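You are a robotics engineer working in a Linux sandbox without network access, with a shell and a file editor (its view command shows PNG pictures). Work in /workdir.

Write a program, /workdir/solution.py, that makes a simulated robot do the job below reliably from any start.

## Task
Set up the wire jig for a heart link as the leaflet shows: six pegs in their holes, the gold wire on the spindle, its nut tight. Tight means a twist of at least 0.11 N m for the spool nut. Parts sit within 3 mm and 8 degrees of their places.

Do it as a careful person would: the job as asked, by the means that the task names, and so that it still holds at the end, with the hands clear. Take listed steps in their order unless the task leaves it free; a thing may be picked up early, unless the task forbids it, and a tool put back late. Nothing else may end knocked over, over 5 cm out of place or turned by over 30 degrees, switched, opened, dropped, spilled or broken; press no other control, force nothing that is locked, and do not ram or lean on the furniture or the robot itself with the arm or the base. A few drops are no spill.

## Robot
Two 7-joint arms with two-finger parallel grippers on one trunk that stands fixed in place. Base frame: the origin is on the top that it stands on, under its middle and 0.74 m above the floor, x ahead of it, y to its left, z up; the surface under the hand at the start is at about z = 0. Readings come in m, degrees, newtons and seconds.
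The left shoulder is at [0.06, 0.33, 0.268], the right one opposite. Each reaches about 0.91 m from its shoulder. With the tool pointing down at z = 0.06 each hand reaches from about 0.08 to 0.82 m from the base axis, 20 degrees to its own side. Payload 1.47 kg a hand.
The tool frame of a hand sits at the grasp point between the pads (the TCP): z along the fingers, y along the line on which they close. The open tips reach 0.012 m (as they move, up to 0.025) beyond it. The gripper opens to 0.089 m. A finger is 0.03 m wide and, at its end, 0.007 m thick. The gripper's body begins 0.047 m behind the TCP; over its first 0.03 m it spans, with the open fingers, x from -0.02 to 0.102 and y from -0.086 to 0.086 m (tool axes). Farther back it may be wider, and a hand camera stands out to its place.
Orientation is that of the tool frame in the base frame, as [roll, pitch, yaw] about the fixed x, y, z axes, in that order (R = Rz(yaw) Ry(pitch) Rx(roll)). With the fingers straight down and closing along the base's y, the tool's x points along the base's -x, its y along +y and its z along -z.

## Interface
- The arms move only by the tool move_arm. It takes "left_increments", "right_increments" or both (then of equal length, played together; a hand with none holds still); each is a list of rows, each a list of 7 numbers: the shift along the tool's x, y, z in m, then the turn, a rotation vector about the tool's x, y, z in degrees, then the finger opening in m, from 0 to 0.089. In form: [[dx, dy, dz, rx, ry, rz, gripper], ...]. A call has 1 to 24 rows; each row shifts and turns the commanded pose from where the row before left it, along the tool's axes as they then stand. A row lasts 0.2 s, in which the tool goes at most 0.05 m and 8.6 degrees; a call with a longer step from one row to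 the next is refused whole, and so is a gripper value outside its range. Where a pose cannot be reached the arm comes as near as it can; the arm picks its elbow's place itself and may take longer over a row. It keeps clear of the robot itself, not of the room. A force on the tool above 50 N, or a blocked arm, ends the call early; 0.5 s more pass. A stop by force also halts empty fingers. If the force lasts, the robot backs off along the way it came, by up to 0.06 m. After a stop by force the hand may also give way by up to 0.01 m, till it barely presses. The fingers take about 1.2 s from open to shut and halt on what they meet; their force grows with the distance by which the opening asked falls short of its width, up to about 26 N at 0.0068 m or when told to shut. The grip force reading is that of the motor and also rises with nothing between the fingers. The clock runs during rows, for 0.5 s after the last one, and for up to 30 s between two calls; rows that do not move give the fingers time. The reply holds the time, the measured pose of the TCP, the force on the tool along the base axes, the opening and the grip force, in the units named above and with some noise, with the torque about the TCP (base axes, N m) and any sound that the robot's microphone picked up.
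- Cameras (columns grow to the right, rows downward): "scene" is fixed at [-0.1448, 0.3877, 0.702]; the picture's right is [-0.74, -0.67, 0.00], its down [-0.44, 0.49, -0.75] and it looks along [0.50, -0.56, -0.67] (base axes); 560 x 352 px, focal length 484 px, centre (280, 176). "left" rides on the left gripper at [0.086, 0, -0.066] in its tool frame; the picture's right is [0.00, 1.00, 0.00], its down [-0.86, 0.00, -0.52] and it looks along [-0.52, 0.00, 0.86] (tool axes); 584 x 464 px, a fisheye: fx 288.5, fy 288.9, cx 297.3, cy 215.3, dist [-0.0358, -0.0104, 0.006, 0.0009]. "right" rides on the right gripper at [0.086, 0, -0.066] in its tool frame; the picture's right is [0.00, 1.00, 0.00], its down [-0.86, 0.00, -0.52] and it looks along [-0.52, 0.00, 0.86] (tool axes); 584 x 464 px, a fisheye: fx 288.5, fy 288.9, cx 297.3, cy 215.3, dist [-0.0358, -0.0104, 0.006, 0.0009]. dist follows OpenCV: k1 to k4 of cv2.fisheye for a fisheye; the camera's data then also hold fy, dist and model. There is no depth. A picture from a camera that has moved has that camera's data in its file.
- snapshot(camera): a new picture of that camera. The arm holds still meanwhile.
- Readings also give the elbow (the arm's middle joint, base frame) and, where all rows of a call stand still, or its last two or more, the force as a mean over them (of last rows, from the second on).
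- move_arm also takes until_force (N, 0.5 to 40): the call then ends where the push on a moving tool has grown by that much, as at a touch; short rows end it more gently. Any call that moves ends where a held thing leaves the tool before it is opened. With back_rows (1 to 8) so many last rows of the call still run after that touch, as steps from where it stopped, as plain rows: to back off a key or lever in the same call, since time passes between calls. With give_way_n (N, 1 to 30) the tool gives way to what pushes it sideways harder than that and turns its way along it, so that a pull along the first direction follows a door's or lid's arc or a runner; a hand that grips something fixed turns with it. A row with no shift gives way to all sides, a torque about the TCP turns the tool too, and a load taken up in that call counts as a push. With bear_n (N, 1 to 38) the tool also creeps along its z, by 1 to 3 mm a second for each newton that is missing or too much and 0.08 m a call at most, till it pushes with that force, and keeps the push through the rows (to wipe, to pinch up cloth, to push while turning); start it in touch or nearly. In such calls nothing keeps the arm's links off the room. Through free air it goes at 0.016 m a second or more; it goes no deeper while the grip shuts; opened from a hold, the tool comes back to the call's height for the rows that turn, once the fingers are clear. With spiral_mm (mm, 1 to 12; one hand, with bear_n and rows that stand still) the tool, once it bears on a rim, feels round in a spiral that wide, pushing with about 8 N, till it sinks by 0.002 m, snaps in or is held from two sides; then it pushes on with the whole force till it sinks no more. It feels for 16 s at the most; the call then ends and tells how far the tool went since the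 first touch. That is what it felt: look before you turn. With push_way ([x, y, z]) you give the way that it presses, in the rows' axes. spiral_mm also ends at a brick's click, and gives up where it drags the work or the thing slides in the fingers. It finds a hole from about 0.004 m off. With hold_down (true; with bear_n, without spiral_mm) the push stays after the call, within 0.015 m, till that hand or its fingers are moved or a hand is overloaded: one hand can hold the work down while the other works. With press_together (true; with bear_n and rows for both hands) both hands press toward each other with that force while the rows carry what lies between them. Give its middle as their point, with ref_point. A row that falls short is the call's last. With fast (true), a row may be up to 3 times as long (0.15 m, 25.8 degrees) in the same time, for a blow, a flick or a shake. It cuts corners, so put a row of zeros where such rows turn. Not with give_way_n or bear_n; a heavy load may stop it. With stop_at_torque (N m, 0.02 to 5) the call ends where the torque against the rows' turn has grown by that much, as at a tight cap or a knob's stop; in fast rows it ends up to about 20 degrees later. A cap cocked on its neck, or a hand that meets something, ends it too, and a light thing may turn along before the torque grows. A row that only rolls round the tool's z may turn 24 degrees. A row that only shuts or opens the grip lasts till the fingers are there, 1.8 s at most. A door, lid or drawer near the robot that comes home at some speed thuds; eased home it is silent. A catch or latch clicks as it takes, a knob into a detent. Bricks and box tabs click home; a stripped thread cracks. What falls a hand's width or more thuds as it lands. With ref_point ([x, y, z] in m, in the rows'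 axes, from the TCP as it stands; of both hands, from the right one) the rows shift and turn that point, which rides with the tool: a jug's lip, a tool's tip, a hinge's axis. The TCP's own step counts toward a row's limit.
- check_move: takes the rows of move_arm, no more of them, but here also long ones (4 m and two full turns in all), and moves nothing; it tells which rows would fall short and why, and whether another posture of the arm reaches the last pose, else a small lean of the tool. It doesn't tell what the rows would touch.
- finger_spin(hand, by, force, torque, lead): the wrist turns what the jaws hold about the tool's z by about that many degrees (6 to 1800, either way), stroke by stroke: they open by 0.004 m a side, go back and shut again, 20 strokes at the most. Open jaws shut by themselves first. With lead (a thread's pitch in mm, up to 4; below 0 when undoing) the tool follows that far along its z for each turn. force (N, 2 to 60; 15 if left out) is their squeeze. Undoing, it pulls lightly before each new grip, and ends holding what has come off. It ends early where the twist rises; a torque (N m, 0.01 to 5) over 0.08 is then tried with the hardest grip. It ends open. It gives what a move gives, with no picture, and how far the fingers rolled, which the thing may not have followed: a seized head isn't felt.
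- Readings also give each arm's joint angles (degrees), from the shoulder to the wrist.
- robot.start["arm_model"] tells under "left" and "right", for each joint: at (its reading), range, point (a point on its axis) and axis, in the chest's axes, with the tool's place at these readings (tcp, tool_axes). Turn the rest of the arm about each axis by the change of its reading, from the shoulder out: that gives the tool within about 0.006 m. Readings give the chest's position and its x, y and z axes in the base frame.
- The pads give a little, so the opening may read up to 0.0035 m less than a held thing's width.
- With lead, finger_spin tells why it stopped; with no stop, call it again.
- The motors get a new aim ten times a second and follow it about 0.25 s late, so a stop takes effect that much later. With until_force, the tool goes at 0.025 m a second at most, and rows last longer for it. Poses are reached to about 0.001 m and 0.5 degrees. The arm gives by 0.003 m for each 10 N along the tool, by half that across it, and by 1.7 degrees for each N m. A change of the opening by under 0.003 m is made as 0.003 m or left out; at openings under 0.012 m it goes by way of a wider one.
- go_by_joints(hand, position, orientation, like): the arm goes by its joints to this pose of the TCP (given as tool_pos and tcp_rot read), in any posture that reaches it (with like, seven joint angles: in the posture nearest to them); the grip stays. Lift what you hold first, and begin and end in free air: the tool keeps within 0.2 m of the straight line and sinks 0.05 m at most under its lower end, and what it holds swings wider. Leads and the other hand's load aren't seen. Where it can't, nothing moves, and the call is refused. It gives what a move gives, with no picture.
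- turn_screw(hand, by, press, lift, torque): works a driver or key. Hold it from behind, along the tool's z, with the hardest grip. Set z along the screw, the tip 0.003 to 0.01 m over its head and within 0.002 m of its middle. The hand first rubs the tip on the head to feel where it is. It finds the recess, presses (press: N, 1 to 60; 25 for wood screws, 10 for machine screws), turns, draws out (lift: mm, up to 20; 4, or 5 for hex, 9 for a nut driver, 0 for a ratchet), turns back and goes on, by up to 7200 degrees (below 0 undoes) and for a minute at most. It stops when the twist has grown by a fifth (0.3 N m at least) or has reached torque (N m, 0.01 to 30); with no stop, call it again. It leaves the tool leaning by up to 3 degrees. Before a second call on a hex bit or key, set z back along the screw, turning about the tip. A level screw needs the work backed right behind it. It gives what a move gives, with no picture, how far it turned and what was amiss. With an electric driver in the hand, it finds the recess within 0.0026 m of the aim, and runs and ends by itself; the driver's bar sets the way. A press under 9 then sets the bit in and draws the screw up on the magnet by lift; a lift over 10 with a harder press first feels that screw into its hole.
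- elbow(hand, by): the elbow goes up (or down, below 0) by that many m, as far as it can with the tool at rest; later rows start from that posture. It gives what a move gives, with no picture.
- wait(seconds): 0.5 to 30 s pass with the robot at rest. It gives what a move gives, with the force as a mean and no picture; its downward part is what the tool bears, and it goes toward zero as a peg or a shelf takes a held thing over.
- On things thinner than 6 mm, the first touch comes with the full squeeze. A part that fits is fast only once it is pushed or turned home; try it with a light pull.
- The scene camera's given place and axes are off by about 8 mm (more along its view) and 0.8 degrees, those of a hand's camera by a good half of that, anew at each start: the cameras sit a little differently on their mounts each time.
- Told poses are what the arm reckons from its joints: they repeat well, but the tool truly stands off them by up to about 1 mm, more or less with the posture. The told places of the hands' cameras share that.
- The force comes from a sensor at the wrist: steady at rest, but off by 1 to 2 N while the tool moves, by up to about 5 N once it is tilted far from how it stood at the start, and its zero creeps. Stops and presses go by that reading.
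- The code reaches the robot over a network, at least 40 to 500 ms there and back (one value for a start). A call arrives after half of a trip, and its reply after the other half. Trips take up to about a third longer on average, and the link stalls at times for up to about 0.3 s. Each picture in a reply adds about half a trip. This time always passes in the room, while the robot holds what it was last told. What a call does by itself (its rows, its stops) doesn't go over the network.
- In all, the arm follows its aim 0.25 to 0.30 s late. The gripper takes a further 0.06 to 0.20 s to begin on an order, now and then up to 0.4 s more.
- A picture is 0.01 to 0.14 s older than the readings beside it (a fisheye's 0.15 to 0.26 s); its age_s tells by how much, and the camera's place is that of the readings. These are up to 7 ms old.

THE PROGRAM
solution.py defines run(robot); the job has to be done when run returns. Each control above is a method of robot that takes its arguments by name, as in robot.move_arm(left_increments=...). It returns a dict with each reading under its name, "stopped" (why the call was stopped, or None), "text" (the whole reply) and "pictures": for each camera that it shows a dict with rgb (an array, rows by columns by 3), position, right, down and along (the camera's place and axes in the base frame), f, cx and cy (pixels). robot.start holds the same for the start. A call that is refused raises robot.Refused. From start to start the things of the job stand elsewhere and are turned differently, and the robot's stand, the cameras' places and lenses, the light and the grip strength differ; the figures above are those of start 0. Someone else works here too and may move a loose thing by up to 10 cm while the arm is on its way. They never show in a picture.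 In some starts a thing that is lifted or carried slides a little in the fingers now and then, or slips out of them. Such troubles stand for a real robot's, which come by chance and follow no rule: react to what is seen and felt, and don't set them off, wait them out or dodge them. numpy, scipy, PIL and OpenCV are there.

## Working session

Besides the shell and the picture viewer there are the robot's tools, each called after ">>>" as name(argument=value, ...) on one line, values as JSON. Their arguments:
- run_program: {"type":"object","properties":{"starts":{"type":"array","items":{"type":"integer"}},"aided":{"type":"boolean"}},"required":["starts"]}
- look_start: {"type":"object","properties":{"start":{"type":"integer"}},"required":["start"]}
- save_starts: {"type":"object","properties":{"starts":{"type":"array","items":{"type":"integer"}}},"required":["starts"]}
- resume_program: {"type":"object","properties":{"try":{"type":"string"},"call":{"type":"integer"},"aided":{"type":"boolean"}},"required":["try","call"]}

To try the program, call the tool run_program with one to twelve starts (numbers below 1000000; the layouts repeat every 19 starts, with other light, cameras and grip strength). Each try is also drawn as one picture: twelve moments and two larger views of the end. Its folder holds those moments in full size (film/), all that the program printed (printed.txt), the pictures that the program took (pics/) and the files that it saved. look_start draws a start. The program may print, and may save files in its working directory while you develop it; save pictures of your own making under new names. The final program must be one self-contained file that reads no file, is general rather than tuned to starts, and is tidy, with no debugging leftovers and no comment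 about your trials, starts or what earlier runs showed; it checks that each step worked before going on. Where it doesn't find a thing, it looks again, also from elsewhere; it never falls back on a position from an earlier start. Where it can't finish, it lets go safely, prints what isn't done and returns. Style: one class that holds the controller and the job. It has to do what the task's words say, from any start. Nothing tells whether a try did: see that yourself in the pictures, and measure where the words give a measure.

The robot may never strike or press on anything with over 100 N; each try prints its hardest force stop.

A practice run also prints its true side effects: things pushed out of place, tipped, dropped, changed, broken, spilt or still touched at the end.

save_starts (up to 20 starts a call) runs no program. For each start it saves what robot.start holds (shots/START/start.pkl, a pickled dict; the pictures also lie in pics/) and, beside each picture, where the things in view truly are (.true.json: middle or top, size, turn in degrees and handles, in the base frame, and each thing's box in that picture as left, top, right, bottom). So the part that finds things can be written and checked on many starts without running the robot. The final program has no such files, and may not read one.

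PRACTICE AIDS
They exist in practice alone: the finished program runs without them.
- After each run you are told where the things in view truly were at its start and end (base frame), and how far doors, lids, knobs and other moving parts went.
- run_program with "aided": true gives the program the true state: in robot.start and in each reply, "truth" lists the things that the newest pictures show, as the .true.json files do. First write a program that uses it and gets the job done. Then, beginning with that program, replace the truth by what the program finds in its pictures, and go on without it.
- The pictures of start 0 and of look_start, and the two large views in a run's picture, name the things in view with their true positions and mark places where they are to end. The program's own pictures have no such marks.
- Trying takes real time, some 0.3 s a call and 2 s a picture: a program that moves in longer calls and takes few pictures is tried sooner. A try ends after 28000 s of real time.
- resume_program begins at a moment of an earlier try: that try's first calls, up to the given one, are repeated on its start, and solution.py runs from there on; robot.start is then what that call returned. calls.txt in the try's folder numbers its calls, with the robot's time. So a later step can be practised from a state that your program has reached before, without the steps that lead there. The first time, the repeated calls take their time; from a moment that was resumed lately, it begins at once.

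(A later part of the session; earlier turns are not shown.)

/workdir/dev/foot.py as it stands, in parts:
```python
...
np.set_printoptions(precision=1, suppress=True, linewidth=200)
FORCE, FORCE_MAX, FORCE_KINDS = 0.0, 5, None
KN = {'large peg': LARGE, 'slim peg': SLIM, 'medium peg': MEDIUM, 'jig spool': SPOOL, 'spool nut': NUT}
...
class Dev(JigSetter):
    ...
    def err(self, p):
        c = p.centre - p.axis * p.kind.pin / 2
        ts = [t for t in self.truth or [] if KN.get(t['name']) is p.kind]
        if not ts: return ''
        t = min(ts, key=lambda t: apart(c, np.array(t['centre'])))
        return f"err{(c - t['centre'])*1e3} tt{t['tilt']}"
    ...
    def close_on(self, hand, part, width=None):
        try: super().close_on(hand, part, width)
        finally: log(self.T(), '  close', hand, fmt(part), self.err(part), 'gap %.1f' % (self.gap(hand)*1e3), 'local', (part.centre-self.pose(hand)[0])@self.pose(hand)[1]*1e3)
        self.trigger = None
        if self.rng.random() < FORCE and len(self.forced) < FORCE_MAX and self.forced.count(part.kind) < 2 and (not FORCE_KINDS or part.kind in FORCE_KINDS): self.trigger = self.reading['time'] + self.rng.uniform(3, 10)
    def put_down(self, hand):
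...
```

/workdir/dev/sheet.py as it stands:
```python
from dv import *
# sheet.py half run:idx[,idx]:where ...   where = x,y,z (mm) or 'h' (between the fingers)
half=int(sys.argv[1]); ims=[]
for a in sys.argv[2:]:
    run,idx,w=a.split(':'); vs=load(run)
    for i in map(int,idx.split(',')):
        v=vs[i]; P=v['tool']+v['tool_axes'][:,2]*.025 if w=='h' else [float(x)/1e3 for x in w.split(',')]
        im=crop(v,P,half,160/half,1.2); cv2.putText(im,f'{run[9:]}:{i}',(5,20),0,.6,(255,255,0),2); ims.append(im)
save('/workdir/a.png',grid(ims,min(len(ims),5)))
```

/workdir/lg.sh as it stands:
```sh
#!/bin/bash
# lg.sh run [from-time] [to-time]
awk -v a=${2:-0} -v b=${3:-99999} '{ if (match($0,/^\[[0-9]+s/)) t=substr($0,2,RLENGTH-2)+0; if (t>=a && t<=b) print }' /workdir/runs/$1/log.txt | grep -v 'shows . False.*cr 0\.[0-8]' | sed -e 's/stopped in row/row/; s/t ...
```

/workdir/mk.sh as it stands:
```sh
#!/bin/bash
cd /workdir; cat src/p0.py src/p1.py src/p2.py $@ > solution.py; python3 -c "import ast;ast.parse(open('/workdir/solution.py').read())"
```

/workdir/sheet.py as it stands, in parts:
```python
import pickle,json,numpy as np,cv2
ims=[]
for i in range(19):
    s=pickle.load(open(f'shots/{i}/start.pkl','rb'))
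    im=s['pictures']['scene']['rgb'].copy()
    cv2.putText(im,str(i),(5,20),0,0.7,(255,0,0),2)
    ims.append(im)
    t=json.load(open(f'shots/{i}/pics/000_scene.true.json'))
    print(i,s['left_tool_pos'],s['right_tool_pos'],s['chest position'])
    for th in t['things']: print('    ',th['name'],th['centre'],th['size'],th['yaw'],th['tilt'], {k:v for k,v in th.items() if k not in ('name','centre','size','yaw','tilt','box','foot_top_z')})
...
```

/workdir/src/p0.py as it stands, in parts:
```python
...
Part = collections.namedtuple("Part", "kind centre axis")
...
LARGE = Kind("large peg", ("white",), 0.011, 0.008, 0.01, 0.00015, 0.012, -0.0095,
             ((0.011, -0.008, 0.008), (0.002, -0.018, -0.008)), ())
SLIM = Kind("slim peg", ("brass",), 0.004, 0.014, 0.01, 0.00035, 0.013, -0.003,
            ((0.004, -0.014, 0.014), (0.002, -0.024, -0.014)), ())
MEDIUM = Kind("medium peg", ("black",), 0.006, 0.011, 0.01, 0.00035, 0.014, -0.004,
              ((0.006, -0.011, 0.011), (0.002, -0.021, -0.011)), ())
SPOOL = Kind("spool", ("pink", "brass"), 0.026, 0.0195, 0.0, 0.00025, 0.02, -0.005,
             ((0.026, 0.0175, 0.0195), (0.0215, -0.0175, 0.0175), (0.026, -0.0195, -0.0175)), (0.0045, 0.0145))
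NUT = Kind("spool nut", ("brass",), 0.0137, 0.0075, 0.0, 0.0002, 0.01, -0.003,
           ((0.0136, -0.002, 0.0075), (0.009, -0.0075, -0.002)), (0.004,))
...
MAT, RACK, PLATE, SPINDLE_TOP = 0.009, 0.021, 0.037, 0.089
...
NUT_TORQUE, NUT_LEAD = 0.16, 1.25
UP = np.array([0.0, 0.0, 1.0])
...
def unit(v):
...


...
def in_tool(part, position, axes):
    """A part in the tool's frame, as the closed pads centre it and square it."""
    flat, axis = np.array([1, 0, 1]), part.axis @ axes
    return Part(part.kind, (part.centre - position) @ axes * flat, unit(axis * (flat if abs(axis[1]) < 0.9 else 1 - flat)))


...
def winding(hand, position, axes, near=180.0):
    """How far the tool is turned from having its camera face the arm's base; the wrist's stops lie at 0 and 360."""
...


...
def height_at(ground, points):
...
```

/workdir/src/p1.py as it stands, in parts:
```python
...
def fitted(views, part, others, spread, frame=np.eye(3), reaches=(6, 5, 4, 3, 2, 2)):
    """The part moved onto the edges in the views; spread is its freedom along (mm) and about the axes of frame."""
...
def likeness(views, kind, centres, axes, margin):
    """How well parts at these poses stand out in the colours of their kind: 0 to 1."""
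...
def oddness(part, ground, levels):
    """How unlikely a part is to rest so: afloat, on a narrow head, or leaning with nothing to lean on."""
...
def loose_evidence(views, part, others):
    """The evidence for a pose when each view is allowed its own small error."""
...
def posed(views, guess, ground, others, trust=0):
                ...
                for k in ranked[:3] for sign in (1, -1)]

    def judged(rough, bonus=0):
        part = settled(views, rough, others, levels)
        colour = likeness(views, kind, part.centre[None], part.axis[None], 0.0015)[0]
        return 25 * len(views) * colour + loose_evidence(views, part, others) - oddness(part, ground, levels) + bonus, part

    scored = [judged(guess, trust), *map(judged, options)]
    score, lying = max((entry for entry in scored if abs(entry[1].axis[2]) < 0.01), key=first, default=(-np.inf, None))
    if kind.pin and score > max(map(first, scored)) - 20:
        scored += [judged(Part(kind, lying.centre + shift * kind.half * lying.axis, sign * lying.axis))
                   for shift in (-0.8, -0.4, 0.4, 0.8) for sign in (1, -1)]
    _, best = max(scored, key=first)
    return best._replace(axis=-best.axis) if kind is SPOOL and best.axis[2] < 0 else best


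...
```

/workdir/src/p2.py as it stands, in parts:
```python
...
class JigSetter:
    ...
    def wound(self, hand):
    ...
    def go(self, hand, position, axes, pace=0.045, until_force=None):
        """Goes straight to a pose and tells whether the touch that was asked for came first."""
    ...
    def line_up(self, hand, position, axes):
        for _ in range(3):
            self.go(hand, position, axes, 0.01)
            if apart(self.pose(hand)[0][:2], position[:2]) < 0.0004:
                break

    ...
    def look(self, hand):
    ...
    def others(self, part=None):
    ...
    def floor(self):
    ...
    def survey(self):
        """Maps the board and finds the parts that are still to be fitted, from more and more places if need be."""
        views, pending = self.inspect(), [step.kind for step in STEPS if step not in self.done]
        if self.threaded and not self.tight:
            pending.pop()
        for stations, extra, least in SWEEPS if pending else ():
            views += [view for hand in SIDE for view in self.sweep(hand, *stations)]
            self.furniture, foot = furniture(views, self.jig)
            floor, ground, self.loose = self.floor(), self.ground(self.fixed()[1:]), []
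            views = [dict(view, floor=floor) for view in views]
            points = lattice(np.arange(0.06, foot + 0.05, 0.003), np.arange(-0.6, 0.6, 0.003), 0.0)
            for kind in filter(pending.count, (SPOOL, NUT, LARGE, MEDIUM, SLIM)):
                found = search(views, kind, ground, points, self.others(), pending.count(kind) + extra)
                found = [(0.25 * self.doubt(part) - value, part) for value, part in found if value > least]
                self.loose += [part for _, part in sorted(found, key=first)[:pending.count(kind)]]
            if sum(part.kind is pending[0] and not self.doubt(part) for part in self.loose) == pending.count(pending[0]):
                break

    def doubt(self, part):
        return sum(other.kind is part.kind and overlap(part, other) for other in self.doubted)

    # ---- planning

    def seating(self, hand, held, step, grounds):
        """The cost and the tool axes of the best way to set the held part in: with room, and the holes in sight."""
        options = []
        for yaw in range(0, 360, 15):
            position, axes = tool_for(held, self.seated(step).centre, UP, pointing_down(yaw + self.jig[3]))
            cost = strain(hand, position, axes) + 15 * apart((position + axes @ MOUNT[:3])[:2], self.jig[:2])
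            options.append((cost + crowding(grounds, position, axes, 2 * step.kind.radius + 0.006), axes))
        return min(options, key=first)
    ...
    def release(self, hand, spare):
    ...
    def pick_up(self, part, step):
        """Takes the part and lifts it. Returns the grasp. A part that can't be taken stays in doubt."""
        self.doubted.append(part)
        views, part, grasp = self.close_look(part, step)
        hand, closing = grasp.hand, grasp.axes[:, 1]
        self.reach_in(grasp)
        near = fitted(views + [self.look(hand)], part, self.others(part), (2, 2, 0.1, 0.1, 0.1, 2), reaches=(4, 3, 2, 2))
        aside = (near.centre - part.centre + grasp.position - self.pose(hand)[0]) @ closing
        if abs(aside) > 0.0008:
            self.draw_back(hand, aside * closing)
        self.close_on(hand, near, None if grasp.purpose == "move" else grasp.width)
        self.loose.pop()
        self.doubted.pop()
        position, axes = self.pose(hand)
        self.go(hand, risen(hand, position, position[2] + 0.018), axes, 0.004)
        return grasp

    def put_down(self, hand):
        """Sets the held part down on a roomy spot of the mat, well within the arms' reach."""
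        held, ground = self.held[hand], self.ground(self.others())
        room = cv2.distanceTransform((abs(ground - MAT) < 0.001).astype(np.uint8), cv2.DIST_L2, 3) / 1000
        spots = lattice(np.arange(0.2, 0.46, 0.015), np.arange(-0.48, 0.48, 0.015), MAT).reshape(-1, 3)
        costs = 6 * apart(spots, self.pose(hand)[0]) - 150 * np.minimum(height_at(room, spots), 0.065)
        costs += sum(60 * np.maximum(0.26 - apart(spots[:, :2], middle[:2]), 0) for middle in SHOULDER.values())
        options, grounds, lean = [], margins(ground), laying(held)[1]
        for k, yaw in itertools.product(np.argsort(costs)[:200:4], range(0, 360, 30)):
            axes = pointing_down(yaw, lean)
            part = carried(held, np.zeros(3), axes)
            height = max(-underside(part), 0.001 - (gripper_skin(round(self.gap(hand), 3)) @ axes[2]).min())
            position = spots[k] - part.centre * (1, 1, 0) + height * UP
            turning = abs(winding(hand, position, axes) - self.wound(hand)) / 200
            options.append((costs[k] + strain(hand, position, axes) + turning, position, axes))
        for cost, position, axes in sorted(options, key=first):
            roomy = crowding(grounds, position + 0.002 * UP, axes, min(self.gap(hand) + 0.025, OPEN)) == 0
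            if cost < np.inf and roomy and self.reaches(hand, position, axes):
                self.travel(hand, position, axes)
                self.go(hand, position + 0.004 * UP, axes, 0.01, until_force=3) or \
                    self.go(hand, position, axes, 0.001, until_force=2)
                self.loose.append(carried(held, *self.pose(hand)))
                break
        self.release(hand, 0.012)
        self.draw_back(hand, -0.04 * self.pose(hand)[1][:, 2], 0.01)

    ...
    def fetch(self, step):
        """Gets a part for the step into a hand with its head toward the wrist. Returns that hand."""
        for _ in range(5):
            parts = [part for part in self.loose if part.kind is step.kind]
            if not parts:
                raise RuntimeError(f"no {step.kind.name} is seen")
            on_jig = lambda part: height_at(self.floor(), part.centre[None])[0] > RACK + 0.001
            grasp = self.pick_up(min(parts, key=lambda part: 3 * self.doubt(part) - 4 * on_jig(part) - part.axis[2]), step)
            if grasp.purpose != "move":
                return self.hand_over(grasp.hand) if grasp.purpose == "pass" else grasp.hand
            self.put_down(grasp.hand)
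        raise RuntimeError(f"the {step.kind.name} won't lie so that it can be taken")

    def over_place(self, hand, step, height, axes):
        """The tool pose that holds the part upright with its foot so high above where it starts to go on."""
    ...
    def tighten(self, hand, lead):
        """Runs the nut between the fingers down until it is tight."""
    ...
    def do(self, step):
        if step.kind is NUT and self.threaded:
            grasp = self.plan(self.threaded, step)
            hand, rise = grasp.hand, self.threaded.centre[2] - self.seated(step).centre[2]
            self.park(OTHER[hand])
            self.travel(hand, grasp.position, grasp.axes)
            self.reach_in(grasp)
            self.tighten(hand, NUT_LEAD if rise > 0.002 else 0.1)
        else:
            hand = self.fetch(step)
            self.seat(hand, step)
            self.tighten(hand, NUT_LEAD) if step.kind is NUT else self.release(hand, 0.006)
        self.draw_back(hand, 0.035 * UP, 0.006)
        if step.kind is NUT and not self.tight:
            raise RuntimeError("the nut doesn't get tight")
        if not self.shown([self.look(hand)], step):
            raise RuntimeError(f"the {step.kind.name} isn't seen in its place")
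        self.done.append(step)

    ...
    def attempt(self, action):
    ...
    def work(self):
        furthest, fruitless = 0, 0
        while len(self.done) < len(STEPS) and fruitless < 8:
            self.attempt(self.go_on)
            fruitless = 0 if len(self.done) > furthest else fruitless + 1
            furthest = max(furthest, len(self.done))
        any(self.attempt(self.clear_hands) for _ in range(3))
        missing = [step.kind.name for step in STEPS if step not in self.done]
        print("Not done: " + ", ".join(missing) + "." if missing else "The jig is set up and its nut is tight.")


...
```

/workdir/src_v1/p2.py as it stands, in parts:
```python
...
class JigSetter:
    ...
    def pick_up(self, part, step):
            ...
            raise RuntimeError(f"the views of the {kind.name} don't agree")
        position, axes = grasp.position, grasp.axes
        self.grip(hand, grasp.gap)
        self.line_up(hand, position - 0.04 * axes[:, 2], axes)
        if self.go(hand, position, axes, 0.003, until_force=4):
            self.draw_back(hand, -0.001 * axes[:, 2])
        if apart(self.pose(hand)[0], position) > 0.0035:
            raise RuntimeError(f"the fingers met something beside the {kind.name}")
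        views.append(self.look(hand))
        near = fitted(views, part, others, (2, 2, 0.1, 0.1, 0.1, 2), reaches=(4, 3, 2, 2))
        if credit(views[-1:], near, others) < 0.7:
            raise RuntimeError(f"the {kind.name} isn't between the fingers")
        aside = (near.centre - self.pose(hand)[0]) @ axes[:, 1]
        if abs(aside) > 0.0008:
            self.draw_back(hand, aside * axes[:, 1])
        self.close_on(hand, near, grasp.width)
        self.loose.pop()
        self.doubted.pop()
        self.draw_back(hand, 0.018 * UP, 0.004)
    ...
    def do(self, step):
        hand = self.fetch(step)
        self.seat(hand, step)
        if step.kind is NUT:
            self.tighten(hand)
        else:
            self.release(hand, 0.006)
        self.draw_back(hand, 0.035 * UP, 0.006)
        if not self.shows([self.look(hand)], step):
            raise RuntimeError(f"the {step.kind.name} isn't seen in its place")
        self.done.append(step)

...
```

View /workdir/a.png

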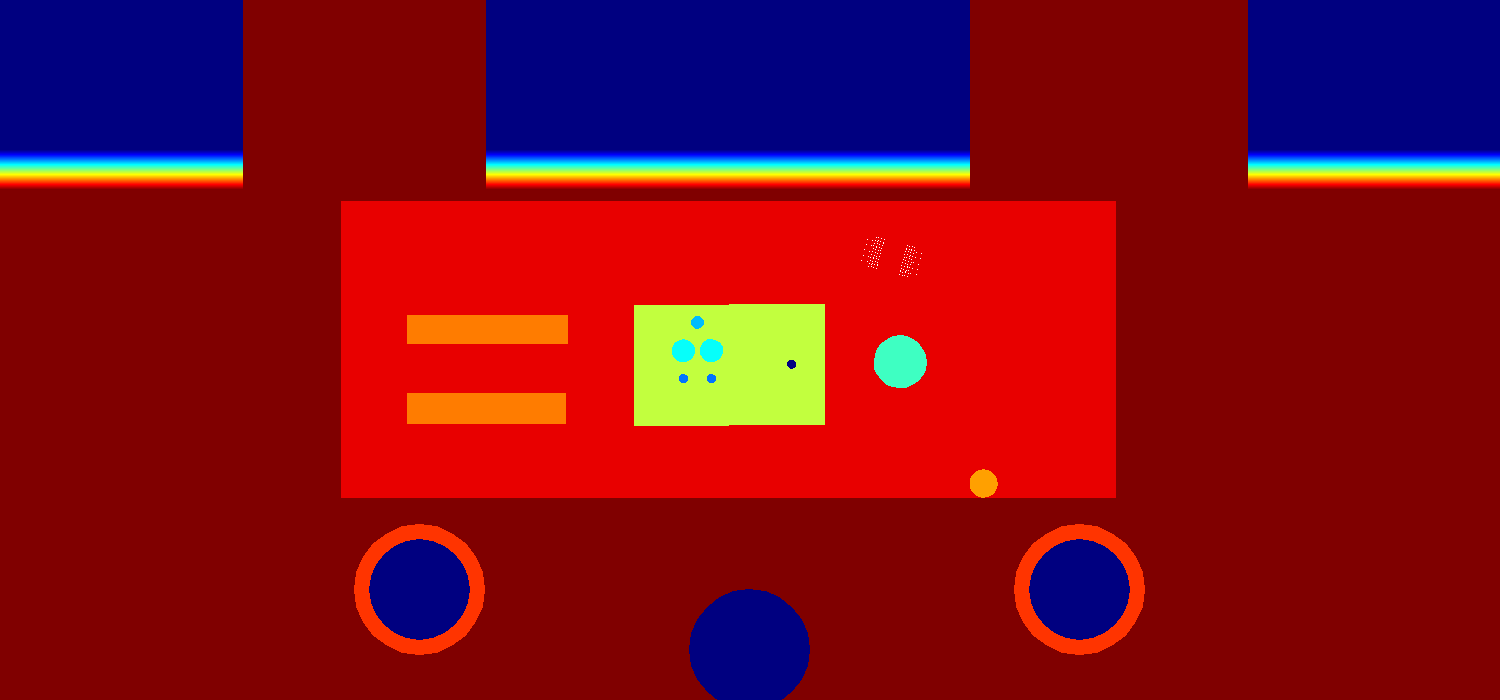

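```bash
cd /workdir && python3 - <<'E'
def sub(path, pairs):
    s=open(path).read()
    for a,b in pairs:
        assert s.count(a)==1,(path,a,s.count(a))
        s=s.replace(a,b)
    open(path,'w').write(s)
sub('src/p2.py',[
("""                self.go(hand, position + 0.004 * UP, axes, 0.01, until_force=3) or \\
                    self.go(hand, position, axes, 0.001, until_force=2)
""","""                if not self.go(hand, position + 0.004 * UP, axes, 0.01, until_force=3):
                    self.go(hand, position, axes, 0.001, until_force=2)
"""),
("""            turning = abs(winding(hand, position, axes) - self.wound(hand)) / 200
""","""            turning = abs(winding(hand, position, axes) - self.wound(hand)) / 200 - part.axis[0]
"""),
('''        """Sets the held part down on a roomy spot of the mat, well within the arms' reach."""''',
 '''        """Sets the held part down on a roomy spot of the mat, well within reach and with its head to the far side."""'''),
("""            on_jig = lambda part: height_at(self.floor(), part.centre[None])[0] > RACK + 0.001
            grasp = self.pick_up(min(parts, key=lambda part: 3 * self.doubt(part) - 4 * on_jig(part) - part.axis[2]), step)
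""","""            grasp = self.pick_up(min(parts, key=self.rank), step)
"""),
("""    # ---- planning
""","""    def rank(self, part):
        \"\"\"Parts that lie on the jig are taken first, then upright ones; those in doubt come last.\"\"\"
        on_jig = height_at(self.floor(), part.centre[None])[0] > RACK + 0.001
        return 3 * self.doubt(part) - 4 * on_jig - part.axis[2]

    # ---- planning
"""),
("""            self.go(hand, *self.over_place(hand, step, -0.003, axes), 0.0008, until_force=4) or \\
                self.go(""","""            if not self.go(hand, *self.over_place(hand, step, -0.003, axes), 0.0008, until_force=4):
                self.go("""),
("""            self.tighten(hand, NUT_LEAD) if step.kind is NUT else self.release(hand, 0.006)
""","""            if step.kind is NUT:
                self.tighten(hand, NUT_LEAD)
            else:
                self.release(hand, 0.006)
"""),
("""        any(self.attempt(self.clear_hands) for _ in range(3))
""","""        for _ in range(3):
            if self.attempt(self.clear_hands):
                break
"""),
("""            if sum(part.kind is pending[0] and not self.doubt(part) for part in self.loose) == pending.count(pending[0]):
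                break
""","""            sure = [part.kind for part in self.loose if not self.doubt(part)]
            if sure.count(pending[0]) == pending.count(pending[0]):
                break
"""),
("""        near = fitted(views + [self.look(hand)], part, self.others(part), (2, 2, 0.1, 0.1, 0.1, 2), reaches=(4, 3, 2, 2))
""","""        views.append(self.look(hand))
        near = fitted(views, part, self.others(part), (2, 2, 0.1, 0.1, 0.1, 2), reaches=(4, 3, 2, 2))
"""),
])
sub('src/p1.py',[
("""        colour = likeness(views, kind, part.centre[None], part.axis[None], 0.0015)[0]
        return 25 * len(views) * colour + loose_evidence(views, part, others) - oddness(part, ground, levels) + bonus, part
""","""        colour = 25 * len(views) * likeness(views, kind, part.centre[None], part.axis[None], 0.0015)[0]
        return colour + loose_evidence(views, part, others) - oddness(part, ground, levels) + bonus, part
"""),
("""    score, lying = max((entry for entry in scored if abs(entry[1].axis[2]) < 0.01), key=first, default=(-np.inf, None))
    if kind.pin and score > max(map(first, scored)) - 20:
""","""    score, lying = max(scored, key=lambda entry: entry[0] - 20 * (abs(entry[1].axis[2]) > 0.01))
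    if kind.pin and abs(lying.axis[2]) < 0.01:
"""),
])
sub('src/p1.py',[("    score, lying = max(scored","    _, lying = max(scored")])
sub('src/p0.py',[
("""    return Part(part.kind, (part.centre - position) @ axes * flat, unit(axis * (flat if abs(axis[1]) < 0.9 else 1 - flat)))
""","""    squared = unit(axis * (flat if abs(axis[1]) < 0.9 else 1 - flat))
    return Part(part.kind, (part.centre - position) @ axes * flat, squared)
"""),
])
E
./mk.sh; awk 'length>120{print FILENAME": "FNR": "length}' src/*.py; python3 -m pyflakes solution.py 2>&1 | head; cd dev; python3 t_bench.py 0 | tail -3
```

```text
python3.13: No module named pyflakes
010_start2:73 slim peg [ -81.7 -302.7  -33. ] 90 0 pl 12.6 true -0.8 cr 1.35 true 0.00 79 1 [0. 0. 0.]
010_start2:113 slim peg [ -82.5 -301.6  -33. ] 90 0 pl 2.5 true -0.8 cr 1.22 true 0.00 85 1 [0. 0. 0.]
70 [0.4736 0.3927 0.2485] 33.666635274887085
```

```bash
cd /workdir && python3 - <<'E'
s=open('dev/foot.py').read()
s=s.replace("FORCE, FORCE_MAX, FORCE_KINDS = 0.0, 5, None","FORCE, FORCE_MAX = {LARGE: .3, SLIM: .3, MEDIUM: .3, SPOOL: .8, NUT: .7}, 4")
s=s.replace("self.rng.random() < FORCE and len(self.forced) < FORCE_MAX and self.forced.count(part.kind) < 2 and (not FORCE_KINDS or part.kind in FORCE_KINDS): self.trigger = self.reading['time'] + self.rng.uniform(3, 10)","self.rng.random() < FORCE.get(part.kind, 0) and len(self.forced) < FORCE_MAX and self.forced.count(part.kind) < 1: self.trigger = self.reading['time'] + self.rng.uniform(2, 8)")
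open('dev/foot.py','w').write(s)
E
./mk.sh dev/foot.py
```

```text
(no output)
```

>>> run_program(starts=[58,59,60,61,63,66,67,69], aided=true)

```text
start 58: the program ran to its end; ended at 1244 s after 718 calls; force stops 0; side effects: none; picture: runs/024_start58/film.png
truly, at the start (base frame, m): large peg middle [0.468, -0.138, 0.022], turned 140.0 degrees; large peg middle [0.449, 0.016, 0.022], turned -1.0 degrees; slim peg middle [0.37, 0.165, 0.03], turned -90.0 degrees; slim peg middle [0.29, 0.22, 0.03], turned -90.0 degrees; medium peg middle [0.431, 0.151, 0.025], turned 58.0 degrees; medium peg middle [0.399, 0.272, 0.025], turned -158.0 degrees; jig spool middle [0.462, -0.046, 0.029], turned -26.0 degrees; spool nut middle [0.256, -0.313, 0.017], turned -135.0 degrees; wire jig middle [0.335, -0.08, 0.049], turned -90.0 degrees; work board middle [0.35, -0.08, 0.011], turned -90.0 degrees; leaflet middle [0.614, -0.067, 0.133], turned -90.0 degrees
truly, at the end (base frame, m): large peg middle [0.344, -0.079, 0.04], turned 169.0 degrees; large peg middle [0.345, -0.051, 0.04], turned -2.0 degrees; slim peg middle [0.316, -0.078, 0.046], turned 45.0 degrees; slim peg middle [0.316, -0.05, 0.046], turned -166.0 degrees; medium peg middle [0.372, -0.065, 0.043], turned -16.0 degrees; medium peg middle [0.289, -0.064, 0.043], turned -135.0 degrees; jig spool middle [0.329, -0.159, 0.057], turned -24.0 degrees; spool nut middle [0.329, -0.158, 0.085], turned -146.0 degrees; wire jig middle [0.33, -0.096, 0.049], turned -91.0 degrees; work board middle [0.346, -0.079, 0.011], turned -89.0 degrees
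- FORCED: left the tool.
- the slim peg isn't seen in its place.
- FORCED: left the tool.
The jig is set up and its nut is tight.
time 1244.4 views 126 cpu 157

start 59: the program ran to its end; ended at 1501 s after 803 calls; force stops 0; side effects: none; picture: runs/024_start59/film.png
truly, at the start (base frame, m): large peg middle [0.437, -0.097, 0.022], turned 118.0 degrees; large peg middle [0.408, 0.036, 0.022], turned 179.0 degrees; slim peg middle [0.37, 0.115, 0.03], turned -90.0 degrees; slim peg middle [0.29, 0.17, 0.03], turned -90.0 degrees; medium peg middle [0.446, 0.195, 0.025], turned -12.0 degrees; medium peg middle [0.41, 0.133, 0.025], turned 138.0 degrees; jig spool middle [0.462, -0.326, 0.029], turned 160.0 degrees; spool nut middle [0.234, -0.416, 0.017], turned -171.0 degrees; wire jig middle [0.335, -0.13, 0.049], turned -90.0 degrees; leaflet middle [0.613, -0.134, 0.133], turned -90.0 degrees; work board middle [0.35, -0.13, 0.011], turned -90.0 degrees
truly, at the end (base frame, m): large peg middle [0.349, -0.084, 0.04], turned -77.0 degrees; large peg middle [0.349, -0.112, 0.04], turned 68.0 degrees; slim peg middle [0.321, -0.084, 0.046], turned -85.0 degrees; slim peg middle [0.321, -0.112, 0.046], turned 45.0 degrees; medium peg middle [0.377, -0.098, 0.043], turned -87.0 degrees; medium peg middle [0.293, -0.098, 0.043], turned -118.0 degrees; jig spool middle [0.335, -0.192, 0.057], turned 146.0 degrees; spool nut middle [0.335, -0.192, 0.085], turned -177.0 degrees; wire jig middle [0.335, -0.13, 0.049], turned -90.0 degrees; work board middle [0.35, -0.13, 0.011], turned -90.0 degrees; leaflet middle [0.613, -0.134, 0.133], turned -90.0 degrees
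- FORCED: left the tool.
- the slim peg isn't seen in its place.
- left the tool
- FORCED: left the tool.
- FORCED: left the tool.
The jig is set up and its nut is tight.
time 1501.0 views 147 cpu 222

start 60: the program ran to its end; ended at 875 s after 512 calls; force stops 0; side effects: none; picture: runs/024_start60/film.png
truly, at the start (base frame, m): large peg middle [0.393, 0.166, 0.022], turned 82.0 degrees; large peg middle [0.395, 0.088, 0.022], turned 102.0 degrees; slim peg middle [0.32, 0.215, 0.03], turned -90.0 degrees; slim peg middle [0.24, 0.27, 0.03], turned -90.0 degrees; medium peg middle [0.271, 0.23, 0.025], turned 124.0 degrees; medium peg middle [0.367, 0.288, 0.025], turned -80.0 degrees; jig spool middle [0.371, -0.209, 0.029], turned -80.0 degrees; spool nut middle [0.23, -0.287, 0.017], turned -117.0 degrees; leaflet middle [0.569, -0.044, 0.133], turned -90.0 degrees; wire jig middle [0.285, -0.03, 0.049], turned -90.0 degrees; work board middle [0.3, -0.03, 0.011], turned -90.0 degrees
truly, at the end (base frame, m): large peg middle [0.297, 0.004, 0.04], turned 96.0 degrees; large peg middle [0.297, -0.024, 0.04], turned 15.0 degrees; slim peg middle [0.269, 0.004, 0.046], turned -2.0 degrees; slim peg middle [0.269, -0.024, 0.046], turned 105.0 degrees; medium peg middle [0.241, -0.011, 0.043], turned -86.0 degrees; medium peg middle [0.325, -0.011, 0.043], turned -160.0 degrees; jig spool middle [0.283, -0.104, 0.057], turned -95.0 degrees; spool nut middle [0.283, -0.105, 0.085], turned 151.0 degrees
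- FORCED: left the tool.
The jig is set up and its nut is tight.
time 874.7 views 93 cpu 107

start 61: the program ran to its end; ended at 1388 s after 910 calls; force stops 0; side effects: none; picture: runs/024_start61/film.png
truly, at the start (base frame, m): large peg middle [0.291, 0.275, 0.022], turned -143.0 degrees; large peg middle [0.269, 0.219, 0.022], turned 125.0 degrees; slim peg middle [0.32, 0.315, 0.03], turned -90.0 degrees; slim peg middle [0.24, 0.37, 0.03], turned -90.0 degrees; medium peg middle [0.395, 0.394, 0.025], turned -136.0 degrees; medium peg middle [0.373, 0.348, 0.025], turned 104.0 degrees; jig spool middle [0.408, 0.159, 0.029], turned 104.0 degrees; leaflet middle [0.566, -0.014, 0.133], turned -90.0 degrees; wire jig middle [0.285, 0.07, 0.049], turned -90.0 degrees; work board middle [0.3, 0.07, 0.011], turned -90.0 degrees
truly, at the end (base frame, m): large peg middle [0.299, 0.088, 0.04], turned 142.0 degrees; large peg middle [0.299, 0.116, 0.04], turned -175.0 degrees; slim peg middle [0.271, 0.088, 0.046], turned 45.0 degrees; slim peg middle [0.39, 0.315, 0.013], turned -90.0 degrees; medium peg middle [0.395, 0.394, 0.025], turned -136.0 degrees; medium peg middle [0.4, -0.111, 0.015], turned 60.0 degrees; jig spool middle [0.408, 0.159, 0.029], turned 104.0 degrees; spool nut middle [0.153, -0.143, 0.017], turned 23.0 degrees; work board middle [0.3, 0.07, 0.011], turned -90.0 degrees; wire jig middle [0.285, 0.07, 0.049], turned -90.0 degrees; leaflet middle [0.566, -0.014, 0.133], turned -90.0 degrees; teal t-shirt middle [0.137, -0.72, 0.022], its own corners (two of the hem, then the upper outer ends) [[0.086, -0.743, 0.003], [0.141, -0.714, 0.002], [0.169, -0.782, 0.001], [0.093, -0.605, 0.002]], the middle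 of its top edge [0.182, -0.685, 0.002], 22% lying open
- FORCED: left the tool.
- the slim peg isn't where it was seen.
- the slim peg won't lie so that it can be taken.
- the slim peg won't lie so that it can be taken.
GAVE UP
time 1388.0 views 148 cpu 225

start 63: the program ran to its end; ended at 1038 s after 522 calls; force stops 0; side effects: none; picture: runs/024_start63/film.png
truly, at the start (base frame, m): large peg middle [0.417, 0.186, 0.022], turned -88.0 degrees; large peg middle [0.328, 0.186, 0.022], turned -152.0 degrees; slim peg middle [0.37, 0.265, 0.03], turned -90.0 degrees; slim peg middle [0.29, 0.32, 0.03], turned -90.0 degrees; medium peg middle [0.325, 0.257, 0.025], turned -104.0 degrees; medium peg middle [0.395, 0.395, 0.025], turned -26.0 degrees; jig spool middle [0.364, -0.125, 0.029], turned 124.0 degrees; spool nut middle [0.286, -0.234, 0.017], turned 60.0 degrees; leaflet middle [0.615, 0.013, 0.133], turned -89.0 degrees; wire jig middle [0.335, 0.02, 0.049], turned -90.0 degrees; work board middle [0.35, 0.02, 0.011], turned -90.0 degrees
truly, at the end (base frame, m): large peg middle [0.348, 0.037, 0.04], turned -163.0 degrees; large peg middle [0.348, 0.065, 0.04], turned -137.0 degrees; slim peg middle [0.32, 0.037, 0.046], turned 44.0 degrees; slim peg middle [0.32, 0.065, 0.046], turned 45.0 degrees; medium peg middle [0.292, 0.052, 0.043], turned -172.0 degrees; medium peg middle [0.376, 0.051, 0.043], turned -102.0 degrees; jig spool middle [0.333, -0.043, 0.057], turned 104.0 degrees; spool nut middle [0.333, -0.043, 0.085], turned 45.0 degrees; teal t-shirt middle [0.187, -0.77, 0.022], its own corners (two of the hem, then the upper outer ends) [[0.136, -0.793, 0.003], [0.191, -0.764, 0.002], [0.219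, -0.832, 0.001], [0.143, -0.655, 0.002]], the middle of its top edge [0.232, -0.735, 0.002], 22% lying open
- FORCED: left the tool.
- FORCED: left the tool.
The jig is set up and its nut is tight.
time 1037.6 views 98 cpu 124

start 66: the program ran to its end; ended at 1645 s after 948 calls; force stops 0; side effects: none; picture: runs/024_start66/film.png
truly, at the start (base frame, m): large peg middle [0.416, 0.25, 0.022], turned 104.0 degrees; large peg middle [0.464, 0.284, 0.022], turned 98.0 degrees; slim peg middle [0.37, 0.315, 0.03], turned -90.0 degrees; slim peg middle [0.29, 0.37, 0.03], turned -90.0 degrees; medium peg middle [0.395, 0.341, 0.025], turned 127.0 degrees; medium peg middle [0.316, 0.381, 0.025], turned 111.0 degrees; jig spool middle [0.377, -0.104, 0.029], turned 152.0 degrees; spool nut middle [0.23, -0.188, 0.017], turned 48.0 degrees; leaflet middle [0.62, 0.07, 0.133], turned -90.0 degrees; wire jig middle [0.335, 0.07, 0.049], turned -90.0 degrees; work board middle [0.35, 0.07, 0.011], turned -90.0 degrees
truly, at the end (base frame, m): large peg middle [0.348, 0.087, 0.04], turned -62.0 degrees; large peg middle [0.348, 0.115, 0.04], turned -125.0 degrees; slim peg middle [0.321, 0.116, 0.046], turned 100.0 degrees; slim peg middle [0.32, 0.088, 0.046], turned 74.0 degrees; medium peg middle [0.292, 0.102, 0.043], turned -128.0 degrees; medium peg middle [0.376, 0.101, 0.043], turned 35.0 degrees; jig spool middle [0.333, 0.008, 0.057], turned 132.0 degrees; spool nut middle [0.333, 0.008, 0.085], turned 17.0 degrees; teal t-shirt middle [0.187, -0.72, 0.022], its own corners (two of the hem, then the upper outer ends) [[0.136, -0.743, 0.003], [0.191, -0.714, 0.002], [0.219, -0.782, 0.001], [0.143, -0.605, 0.002]],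 the middle of its top edge [0.232, -0.685, 0.002], 22% lying open; wire jig middle [0.334, 0.07, 0.049], turned -91.0 degrees; work board middle [0.35, 0.07, 0.011], turned -90.0 degrees
- the large peg isn't where it was seen.
- FORCED: left the tool.
- the fingers met something on their way in.
- the fingers met something on their way in.
- FORCED: left the tool.
- FORCED: left the tool.
The jig is set up and its nut is tight.
time 1645.0 views 182 cpu 414

start 67: the program ran to its end; ended at 1092 s after 673 calls; force stops 0; side effects: none; picture: runs/024_start67/film.png
truly, at the start (base frame, m): large peg middle [0.265, 0.219, 0.022], turned 57.0 degrees; large peg middle [0.309, 0.203, 0.022], turned 6.0 degrees; slim peg middle [0.32, 0.315, 0.03], turned -90.0 degrees; slim peg middle [0.24, 0.37, 0.03], turned -90.0 degrees; medium peg middle [0.289, 0.424, 0.025], turned 150.0 degrees; medium peg middle [0.417, 0.354, 0.025], turned 34.0 degrees; jig spool middle [0.268, -0.115, 0.029], turned 177.0 degrees; spool nut middle [0.214, -0.219, 0.017], turned 65.0 degrees; leaflet middle [0.57, 0.07, 0.133], turned -90.0 degrees; wire jig middle [0.285, 0.07, 0.049], turned -90.0 degrees; work board middle [0.3, 0.07, 0.011], turned -90.0 degrees
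truly, at the end (base frame, m): large peg middle [0.298, 0.102, 0.04], turned 133.0 degrees; large peg middle [0.298, 0.074, 0.04], turned -68.0 degrees; slim peg middle [0.27, 0.074, 0.046], turned 55.0 degrees; slim peg middle [0.269, 0.102, 0.046], turned 46.0 degrees; medium peg middle [0.241, 0.088, 0.043], turned -45.0 degrees; medium peg middle [0.325, 0.088, 0.043], turned -46.0 degrees; jig spool middle [0.284, -0.007, 0.057], turned 171.0 degrees; spool nut middle [0.284, -0.006, 0.085], turned 54.0 degrees; teal t-shirt middle [0.137, -0.72, 0.022], its own corners (two of the hem, then the upper outer ends) [[0.086, -0.743, 0.003], [0.141, -0.714, 0.002], [0.169, -0.782, 0.001], [0.093, -0.605, 0.002]], the middle of its top edge [0.182, -0.685, 0.002], 22% lying open; work board middle [0.3, 0.07, 0.011], turned -90.0 degrees; wire jig middle [0.283, 0.056, 0.049], turned -90.0 degrees
- FORCED: left the tool.
- FORCED: left the tool.
- FORCED: left the tool.
The jig is set up and its nut is tight.
time 1092.3 views 120 cpu 143

start 69: the program ran to its end; ended at 1846 s after 1143 calls; force stops 0; side effects: none; picture: runs/024_start69/film.png
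truly, at the start (base frame, m): large peg middle [0.416, -0.094, 0.022], turned 167.0 degrees; large peg middle [0.361, 0.113, 0.022], turned -45.0 degrees; slim peg middle [0.32, 0.165, 0.03], turned -90.0 degrees; slim peg middle [0.24, 0.22, 0.03], turned -90.0 degrees; medium peg middle [0.348, 0.279, 0.025], turned -43.0 degrees; medium peg middle [0.296, 0.231, 0.025], turned 92.0 degrees; jig spool middle [0.275, -0.229, 0.029], turned -161.0 degrees; spool nut middle [0.184, -0.29, 0.017], turned 87.0 degrees; leaflet middle [0.57, -0.08, 0.133], turned -90.0 degrees; wire jig middle [0.285, -0.08, 0.049], turned -90.0 degrees; work board middle [0.3, -0.08, 0.011], turned -90.0 degrees
truly, at the end (base frame, m): large peg middle [0.299, -0.062, 0.04], turned -163.0 degrees; large peg middle [0.299, -0.034, 0.04], turned 8.0 degrees; slim peg middle [0.271, -0.062, 0.046], turned 59.0 degrees; medium peg middle [0.327, -0.048, 0.043], turned -118.0 degrees; medium peg middle [0.243, -0.048, 0.043], turned -109.0 degrees; jig spool middle [0.285, -0.142, 0.057], turned 118.0 degrees; spool nut middle [0.285, -0.142, 0.085], turned 61.0 degrees; wire jig middle [0.285, -0.08, 0.049], turned -90.0 degrees; work board middle [0.3, -0.08, 0.011], turned -90.0 degrees
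- the large peg isn't where it was seen.
- left the tool
- the large peg isn't seen in its place.
- FORCED: left the tool.
- no medium peg is seen.
- FORCED: left the tool.
- FORCED: left the tool.
- FORCED: left the tool.
The jig is set up and its nut is tight.
time 1845.7 views 198 cpu 315
```

```bash
cd /workdir; ls -la --time-style=full-iso runs/024_start*/log.txt | awk '{print $7,$9}'
```

```text
18:26:37.373080293 runs/024_start58/log.txt
18:31:41.045066655 runs/024_start59/log.txt
18:16:42.085107026 runs/024_start60/log.txt
18:29:42.289071988 runs/024_start61/log.txt
18:20:17.581097349 runs/024_start63/log.txt
18:38:05.857049374 runs/024_start66/log.txt
18:22:50.645090475 runs/024_start67/log.txt
18:41:08.113041189 runs/024_start69/log.txt
```

```bash
cd /workdir && cat > lq.sh <<'E'
#!/bin/bash
./lg.sh $@ | grep -v "^ .* t0 err.*tt0$" | sed -e 's/the held thing left the tool.*/LEFT/; s/ (left hand)//; s/ (right hand)//; s/ peg//; s/spool nut/nut/' | cut -c1-130
E
chmod +x lq.sh; ./lq.sh 024_start58 290 800
```

```text
[298s v37] close left slim [289.2 220.8 35.] t0 err[-0.8 0.8 0.] tt0 gap 8.0 local [-0.3 0.4 26.7]
[305s v37] stop left [321.5 145.3 119.7] [-0.6, -0.1, -0.2] FORCED: LEFT
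[305s v37] SETBACK the left arm fell short: FORCED: LEFT
[370s v47] survey 10 views cpu 29 done [0, 1] jig [335.8 -48.3 36.8 -0.2] 
 slim [315.6 174. 13.] t90 err[1. 0.9 -0.] tt90
[370s v47] STEP 2 slim
[401s v48] plan slim [368.8 165.6 35.] t0 err[-1.2 0.6 0.] tt0 -> seat left rho 102 lean 10 gap 24 
[407s v49] plan slim [369.2 165.6 35.] t0 err[-0.8 0.6 0.] tt0 -> seat left rho 102 lean 10 gap 24 
[420s v50] close left slim [368.9 165.6 35.] t0 err[-1.1 0.6 0.] tt0 gap 8.0 local [-1. 0.2 27.]
[428s v51] in_hand d [0.2 0. 0.] ang 10.3 cr 1.58 foot 68.3 err[-0.9 -0.4 -0.7] tt0
[433s v52] in_hand d [0.1 0. 0.] ang 10.3 cr 1.51 foot 43.4 err[-0.3 0. -0.6] tt0
[437s v52] stop left [316.8 -64.2 85.7] [-0.7, -0.1, 0.4] row 9: touch
[439s v53] in_hand d [0.2 -0.1 0.] ang 10.3 cr 1.39 foot 41.7 err[0.8 1.2 0.7] tt0
[446s v53] stop left [316.3 -64.3 77.1] [0.2, -0.2, 0.2] row 6: touch
[450s v54] shows 2 True [0.1 -0.1 -0.] t 1 cr 1.54
[450s v54] STEP 3 slim
[457s v55] plan slim [315.9 173.7 13.] t90 err[1.2 0.5 -0.] tt90 -> move left rho 209 lean 0 gap 54 
[465s v56] plan slim [315.5 173.4 13.1] t90 err[0.8 0.2 0.1] tt90 -> move left rho 209 lean 0 gap 54 
[478s v57] close left slim [314.9 173. 13.2] t90 err[0.3 -0.2 0.2] tt90 gap 12.3 local [-22.8 1. 24.2]
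[488s v57] stop left [451.4 95.5 55.8] [-0.5, -0.4, 0.0] row 8: touch
[491s v57] put_down slim [440.1 75.8 31.5] t90 no 0
[497s v58] plan slim [445.3 73.8 33.] t0 err[-2.7 -14.2 15.] tt90 -> seat left rho 123 lean 10 gap 24 
[502s v59] plan slim [447.4 83.1 13.] t90 err[0.5 -0. -0.] tt90 -> pass left rho 287 lean 0 gap 24 
[511s v60] plan slim [447.3 83. 13.] t90 err[0.4 -0.2 0.] tt90 -> pass left rho 287 lean 0 gap 24 
[523s v61] close left slim [447.2 82.8 13.] t90 err[0.5 -0.4 0.] tt90 gap 8.0 local [-18.1 -0.7 22.7]
[546s v63] close right slim [371.9 0.3 240.4] t90 err[0.8 0.3 0.4] tt88 gap 8.0 local [0.6 0. 25.4]
[566s v64] in_hand d [-0.1 -0. 0.] ang -0.2 cr 1.32 foot 103.5 err[0.6 -0.3 -0.5] tt2
[571s v65] in_hand d [-0.3 0. 0.] ang -0.1 cr 1.22 foot 42.9 err[0.1 0.4 -1.1] tt2
[578s v65] stop right [316.5 -32.9 75.8] [-0.2, -0.6, 0.3] row 7: touch
[582s v66] shows 3 False [0. 0.2 -0.3] t 1 cr 1.11
[582s v66] SETBACK the slim isn't seen in its place do/do
[610s v70] shows 3 True [-0.2 0.2 0.4] t 1 cr 1.47
[651s v76] survey 10 views cpu 13 done [0, 1, 2, 3] jig [331.3 -47.2 36.7 0.3] 
 medium [367.7 283.7 15.] t90 err[0.3 0.8 0.] tt90
[651s v76] STEP 4 medium
[669s v77] plan medium [423.6 153.1 30.] t0 err[-1.4 0.1 0.] tt0 -> seat left rho 100 lean 20 gap 28 
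[676s v78] plan medium [423.9 153.1 30.] t0 err[-1.1 0.1 0.] tt0 -> seat left rho 100 lean 20 gap 28 
[690s v79] close left medium [423.6 153. 30.] t0 err[-1.4 0. 0.] tt0 gap 11.9 local [0.7 0.1 24.7]
[696s v80] in_hand d [0.1 0. 0.] ang 19.6 cr 1.61 foot 78.0 err[-0.2 -0.6 0.] tt0
[701s v81] in_hand d [-0. 0. -0.] ang 19.5 cr 1.54 foot 43.1 err[-0.3 0.1 0.1] tt0
[709s v81] stop left [380.7 -46.9 71.4] [0.1, -2.2, 0.1] row 8: touch
[713s v82] shows 4 True [-0.2 0.4 0.1] t 2 cr 1.69
[713s v82] STEP 5 medium
[718s v83] plan medium [367.2 283.1 15.] t90 err[-0.2 0.1 -0.] tt90 -> pass left rho 167 lean 0 gap 28 
[724s v84] plan medium [367.1 283.2 15.] t90 err[-0.3 0.2 0.] tt90 -> pass left rho 166 lean 0 gap 28 
[737s v85] close left medium [366.9 282.9 15.] t90 err[-0.5 -0.1 0.] tt90 gap 11.9 local [-19. 0.2 19.]
[762s v87] close right medium [369.3 1.3 241.4] t90 err[1.3 1.3 -0.6] tt90 gap 11.9 local [0.1 0.1 25.]
[782s v88] in_hand d [-1. 0. 0.] ang -0.2 cr 1.47 foot 104.8 err[-1.1 0.5 -1.2] tt0
[788s v89] in_hand d [0.3 0. -0.] ang -0.3 cr 1.35 foot 42.2 err[-0.9 -0.3 -1.8] tt0
[793s v89] stop right [288.7 -47. 79.8] [-0.8, -0.7, -0.4] row 8: touch
[795s v90] in_hand d [0. -0.1 0.] ang -0.4 cr 1.38 foot 41.9 err[2. -0. 0.9] tt0
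```

```bash
cd /workdir && ./lq.sh 024_start58 800 | grep -v "in_hand d\|shows . True"; cd dev; python3 sheet.py 90 024_start58:55,56,57:315,173,13 024_start58:58,59:447,83,13 024_start58:66:320,-34,50
```

```text
[801s v90] stop right [288.3 -47.2 71.6] [0.7, -0.5, 0.3] row 7: touch
[805s v91] STEP 6 spool
[810s v92] plan spool [458.7 -44. 28.5] t0 err[0.7 -0. -0.5] tt0 -> seat right rho 234 lean 0 gap 68 
[816s v93] plan spool [458.5 -44. 28.5] t0 err[0.5 0. -0.5] tt0 -> seat right rho 234 lean 0 gap 68 
[828s v94] close right spool [458.5 -44. 28.5] t0 err[0.5 -0. -0.5] tt0 gap 51.1 local [-0. -0. 21.8]
[850s v96] stop right [332.5 -141. 78.4] [-1.0, -0.6, 0.1] row 10: touch
[854s v97] STEP 7 nut
[858s v98] plan nut [255. -313.2 16.5] t0 err[1. -0.2 -0.5] tt0 -> move right rho 201 lean -15 gap 43 
[867s v99] plan nut [254.8 -313. 16.5] t0 err[0.8 -0. -0.5] tt0 -> move right rho 192 lean -15 gap 43 
[879s v100] close right nut [254.8 -312.9 16.4] t0 err[0.8 0.1 -0.6] tt0 gap 28.0 local [-0.2 -0.3 23.2]
[891s v100] put_down nut [320.3 -314.6 16.6] t0 no 0
[898s v101] plan nut [320.4 -315.3 16.5] t0 err[0.4 -0.3 -0.5] tt0 -> seat right rho 282 lean 0 gap 43 
[905s v102] plan nut [320.3 -315. 16.4] t0 err[0.3 -0. -0.6] tt0 -> seat right rho 282 lean 0 gap 43 
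[917s v103] close right nut [320.3 -315. 16.3] t0 err[0.3 0. -0.7] tt0 gap 27.3 local [0.1 -0.3 22.5]
[932s v105] stop right [331.8 -141.5 121.7] [0.3, -1.1, 1.1] FORCED: LEFT
[932s v105] SETBACK the right arm fell short: FORCED: LEFT
[945s v105] stop right [334. -390.6 47.9] [0.1, -0.5, -0.8] row 8: touch
[948s v105] put_down nut [334. -390.5 25.5] t0 no 0
[1013s v115] survey 10 views cpu 10 done [0, 1, 2, 3, 4, 5, 6] jig [331.4 -63.9 36.6 -0.7] 
[1013s v115] STEP 7 nut
[1023s v116] plan nut [334.1 -392.2 16.5] t0 err[1.1 -1.2 -0.5] tt0 -> seat right rho 298 lean 0 gap 43 
[1030s v117] plan nut [334. -392.1 16.5] t0 err[1. -1.1 -0.5] tt0 -> seat right rho 298 lean 0 gap 43 
[1042s v118] close right nut [334. -392. 16.4] t0 err[1. -1. -0.6] tt0 gap 28.0 local [0. 0.2 21.7]
[1059s v120] stop right [329.8 -158.6 113.6] [-0.6, -0.4, 0.1] row 2: touch
[1211s v120] tighten True dz -11.4
[1236s v125] shows 7 0.006 False [-0.3 0.1 -0.4] t 2 cr 1.04
```

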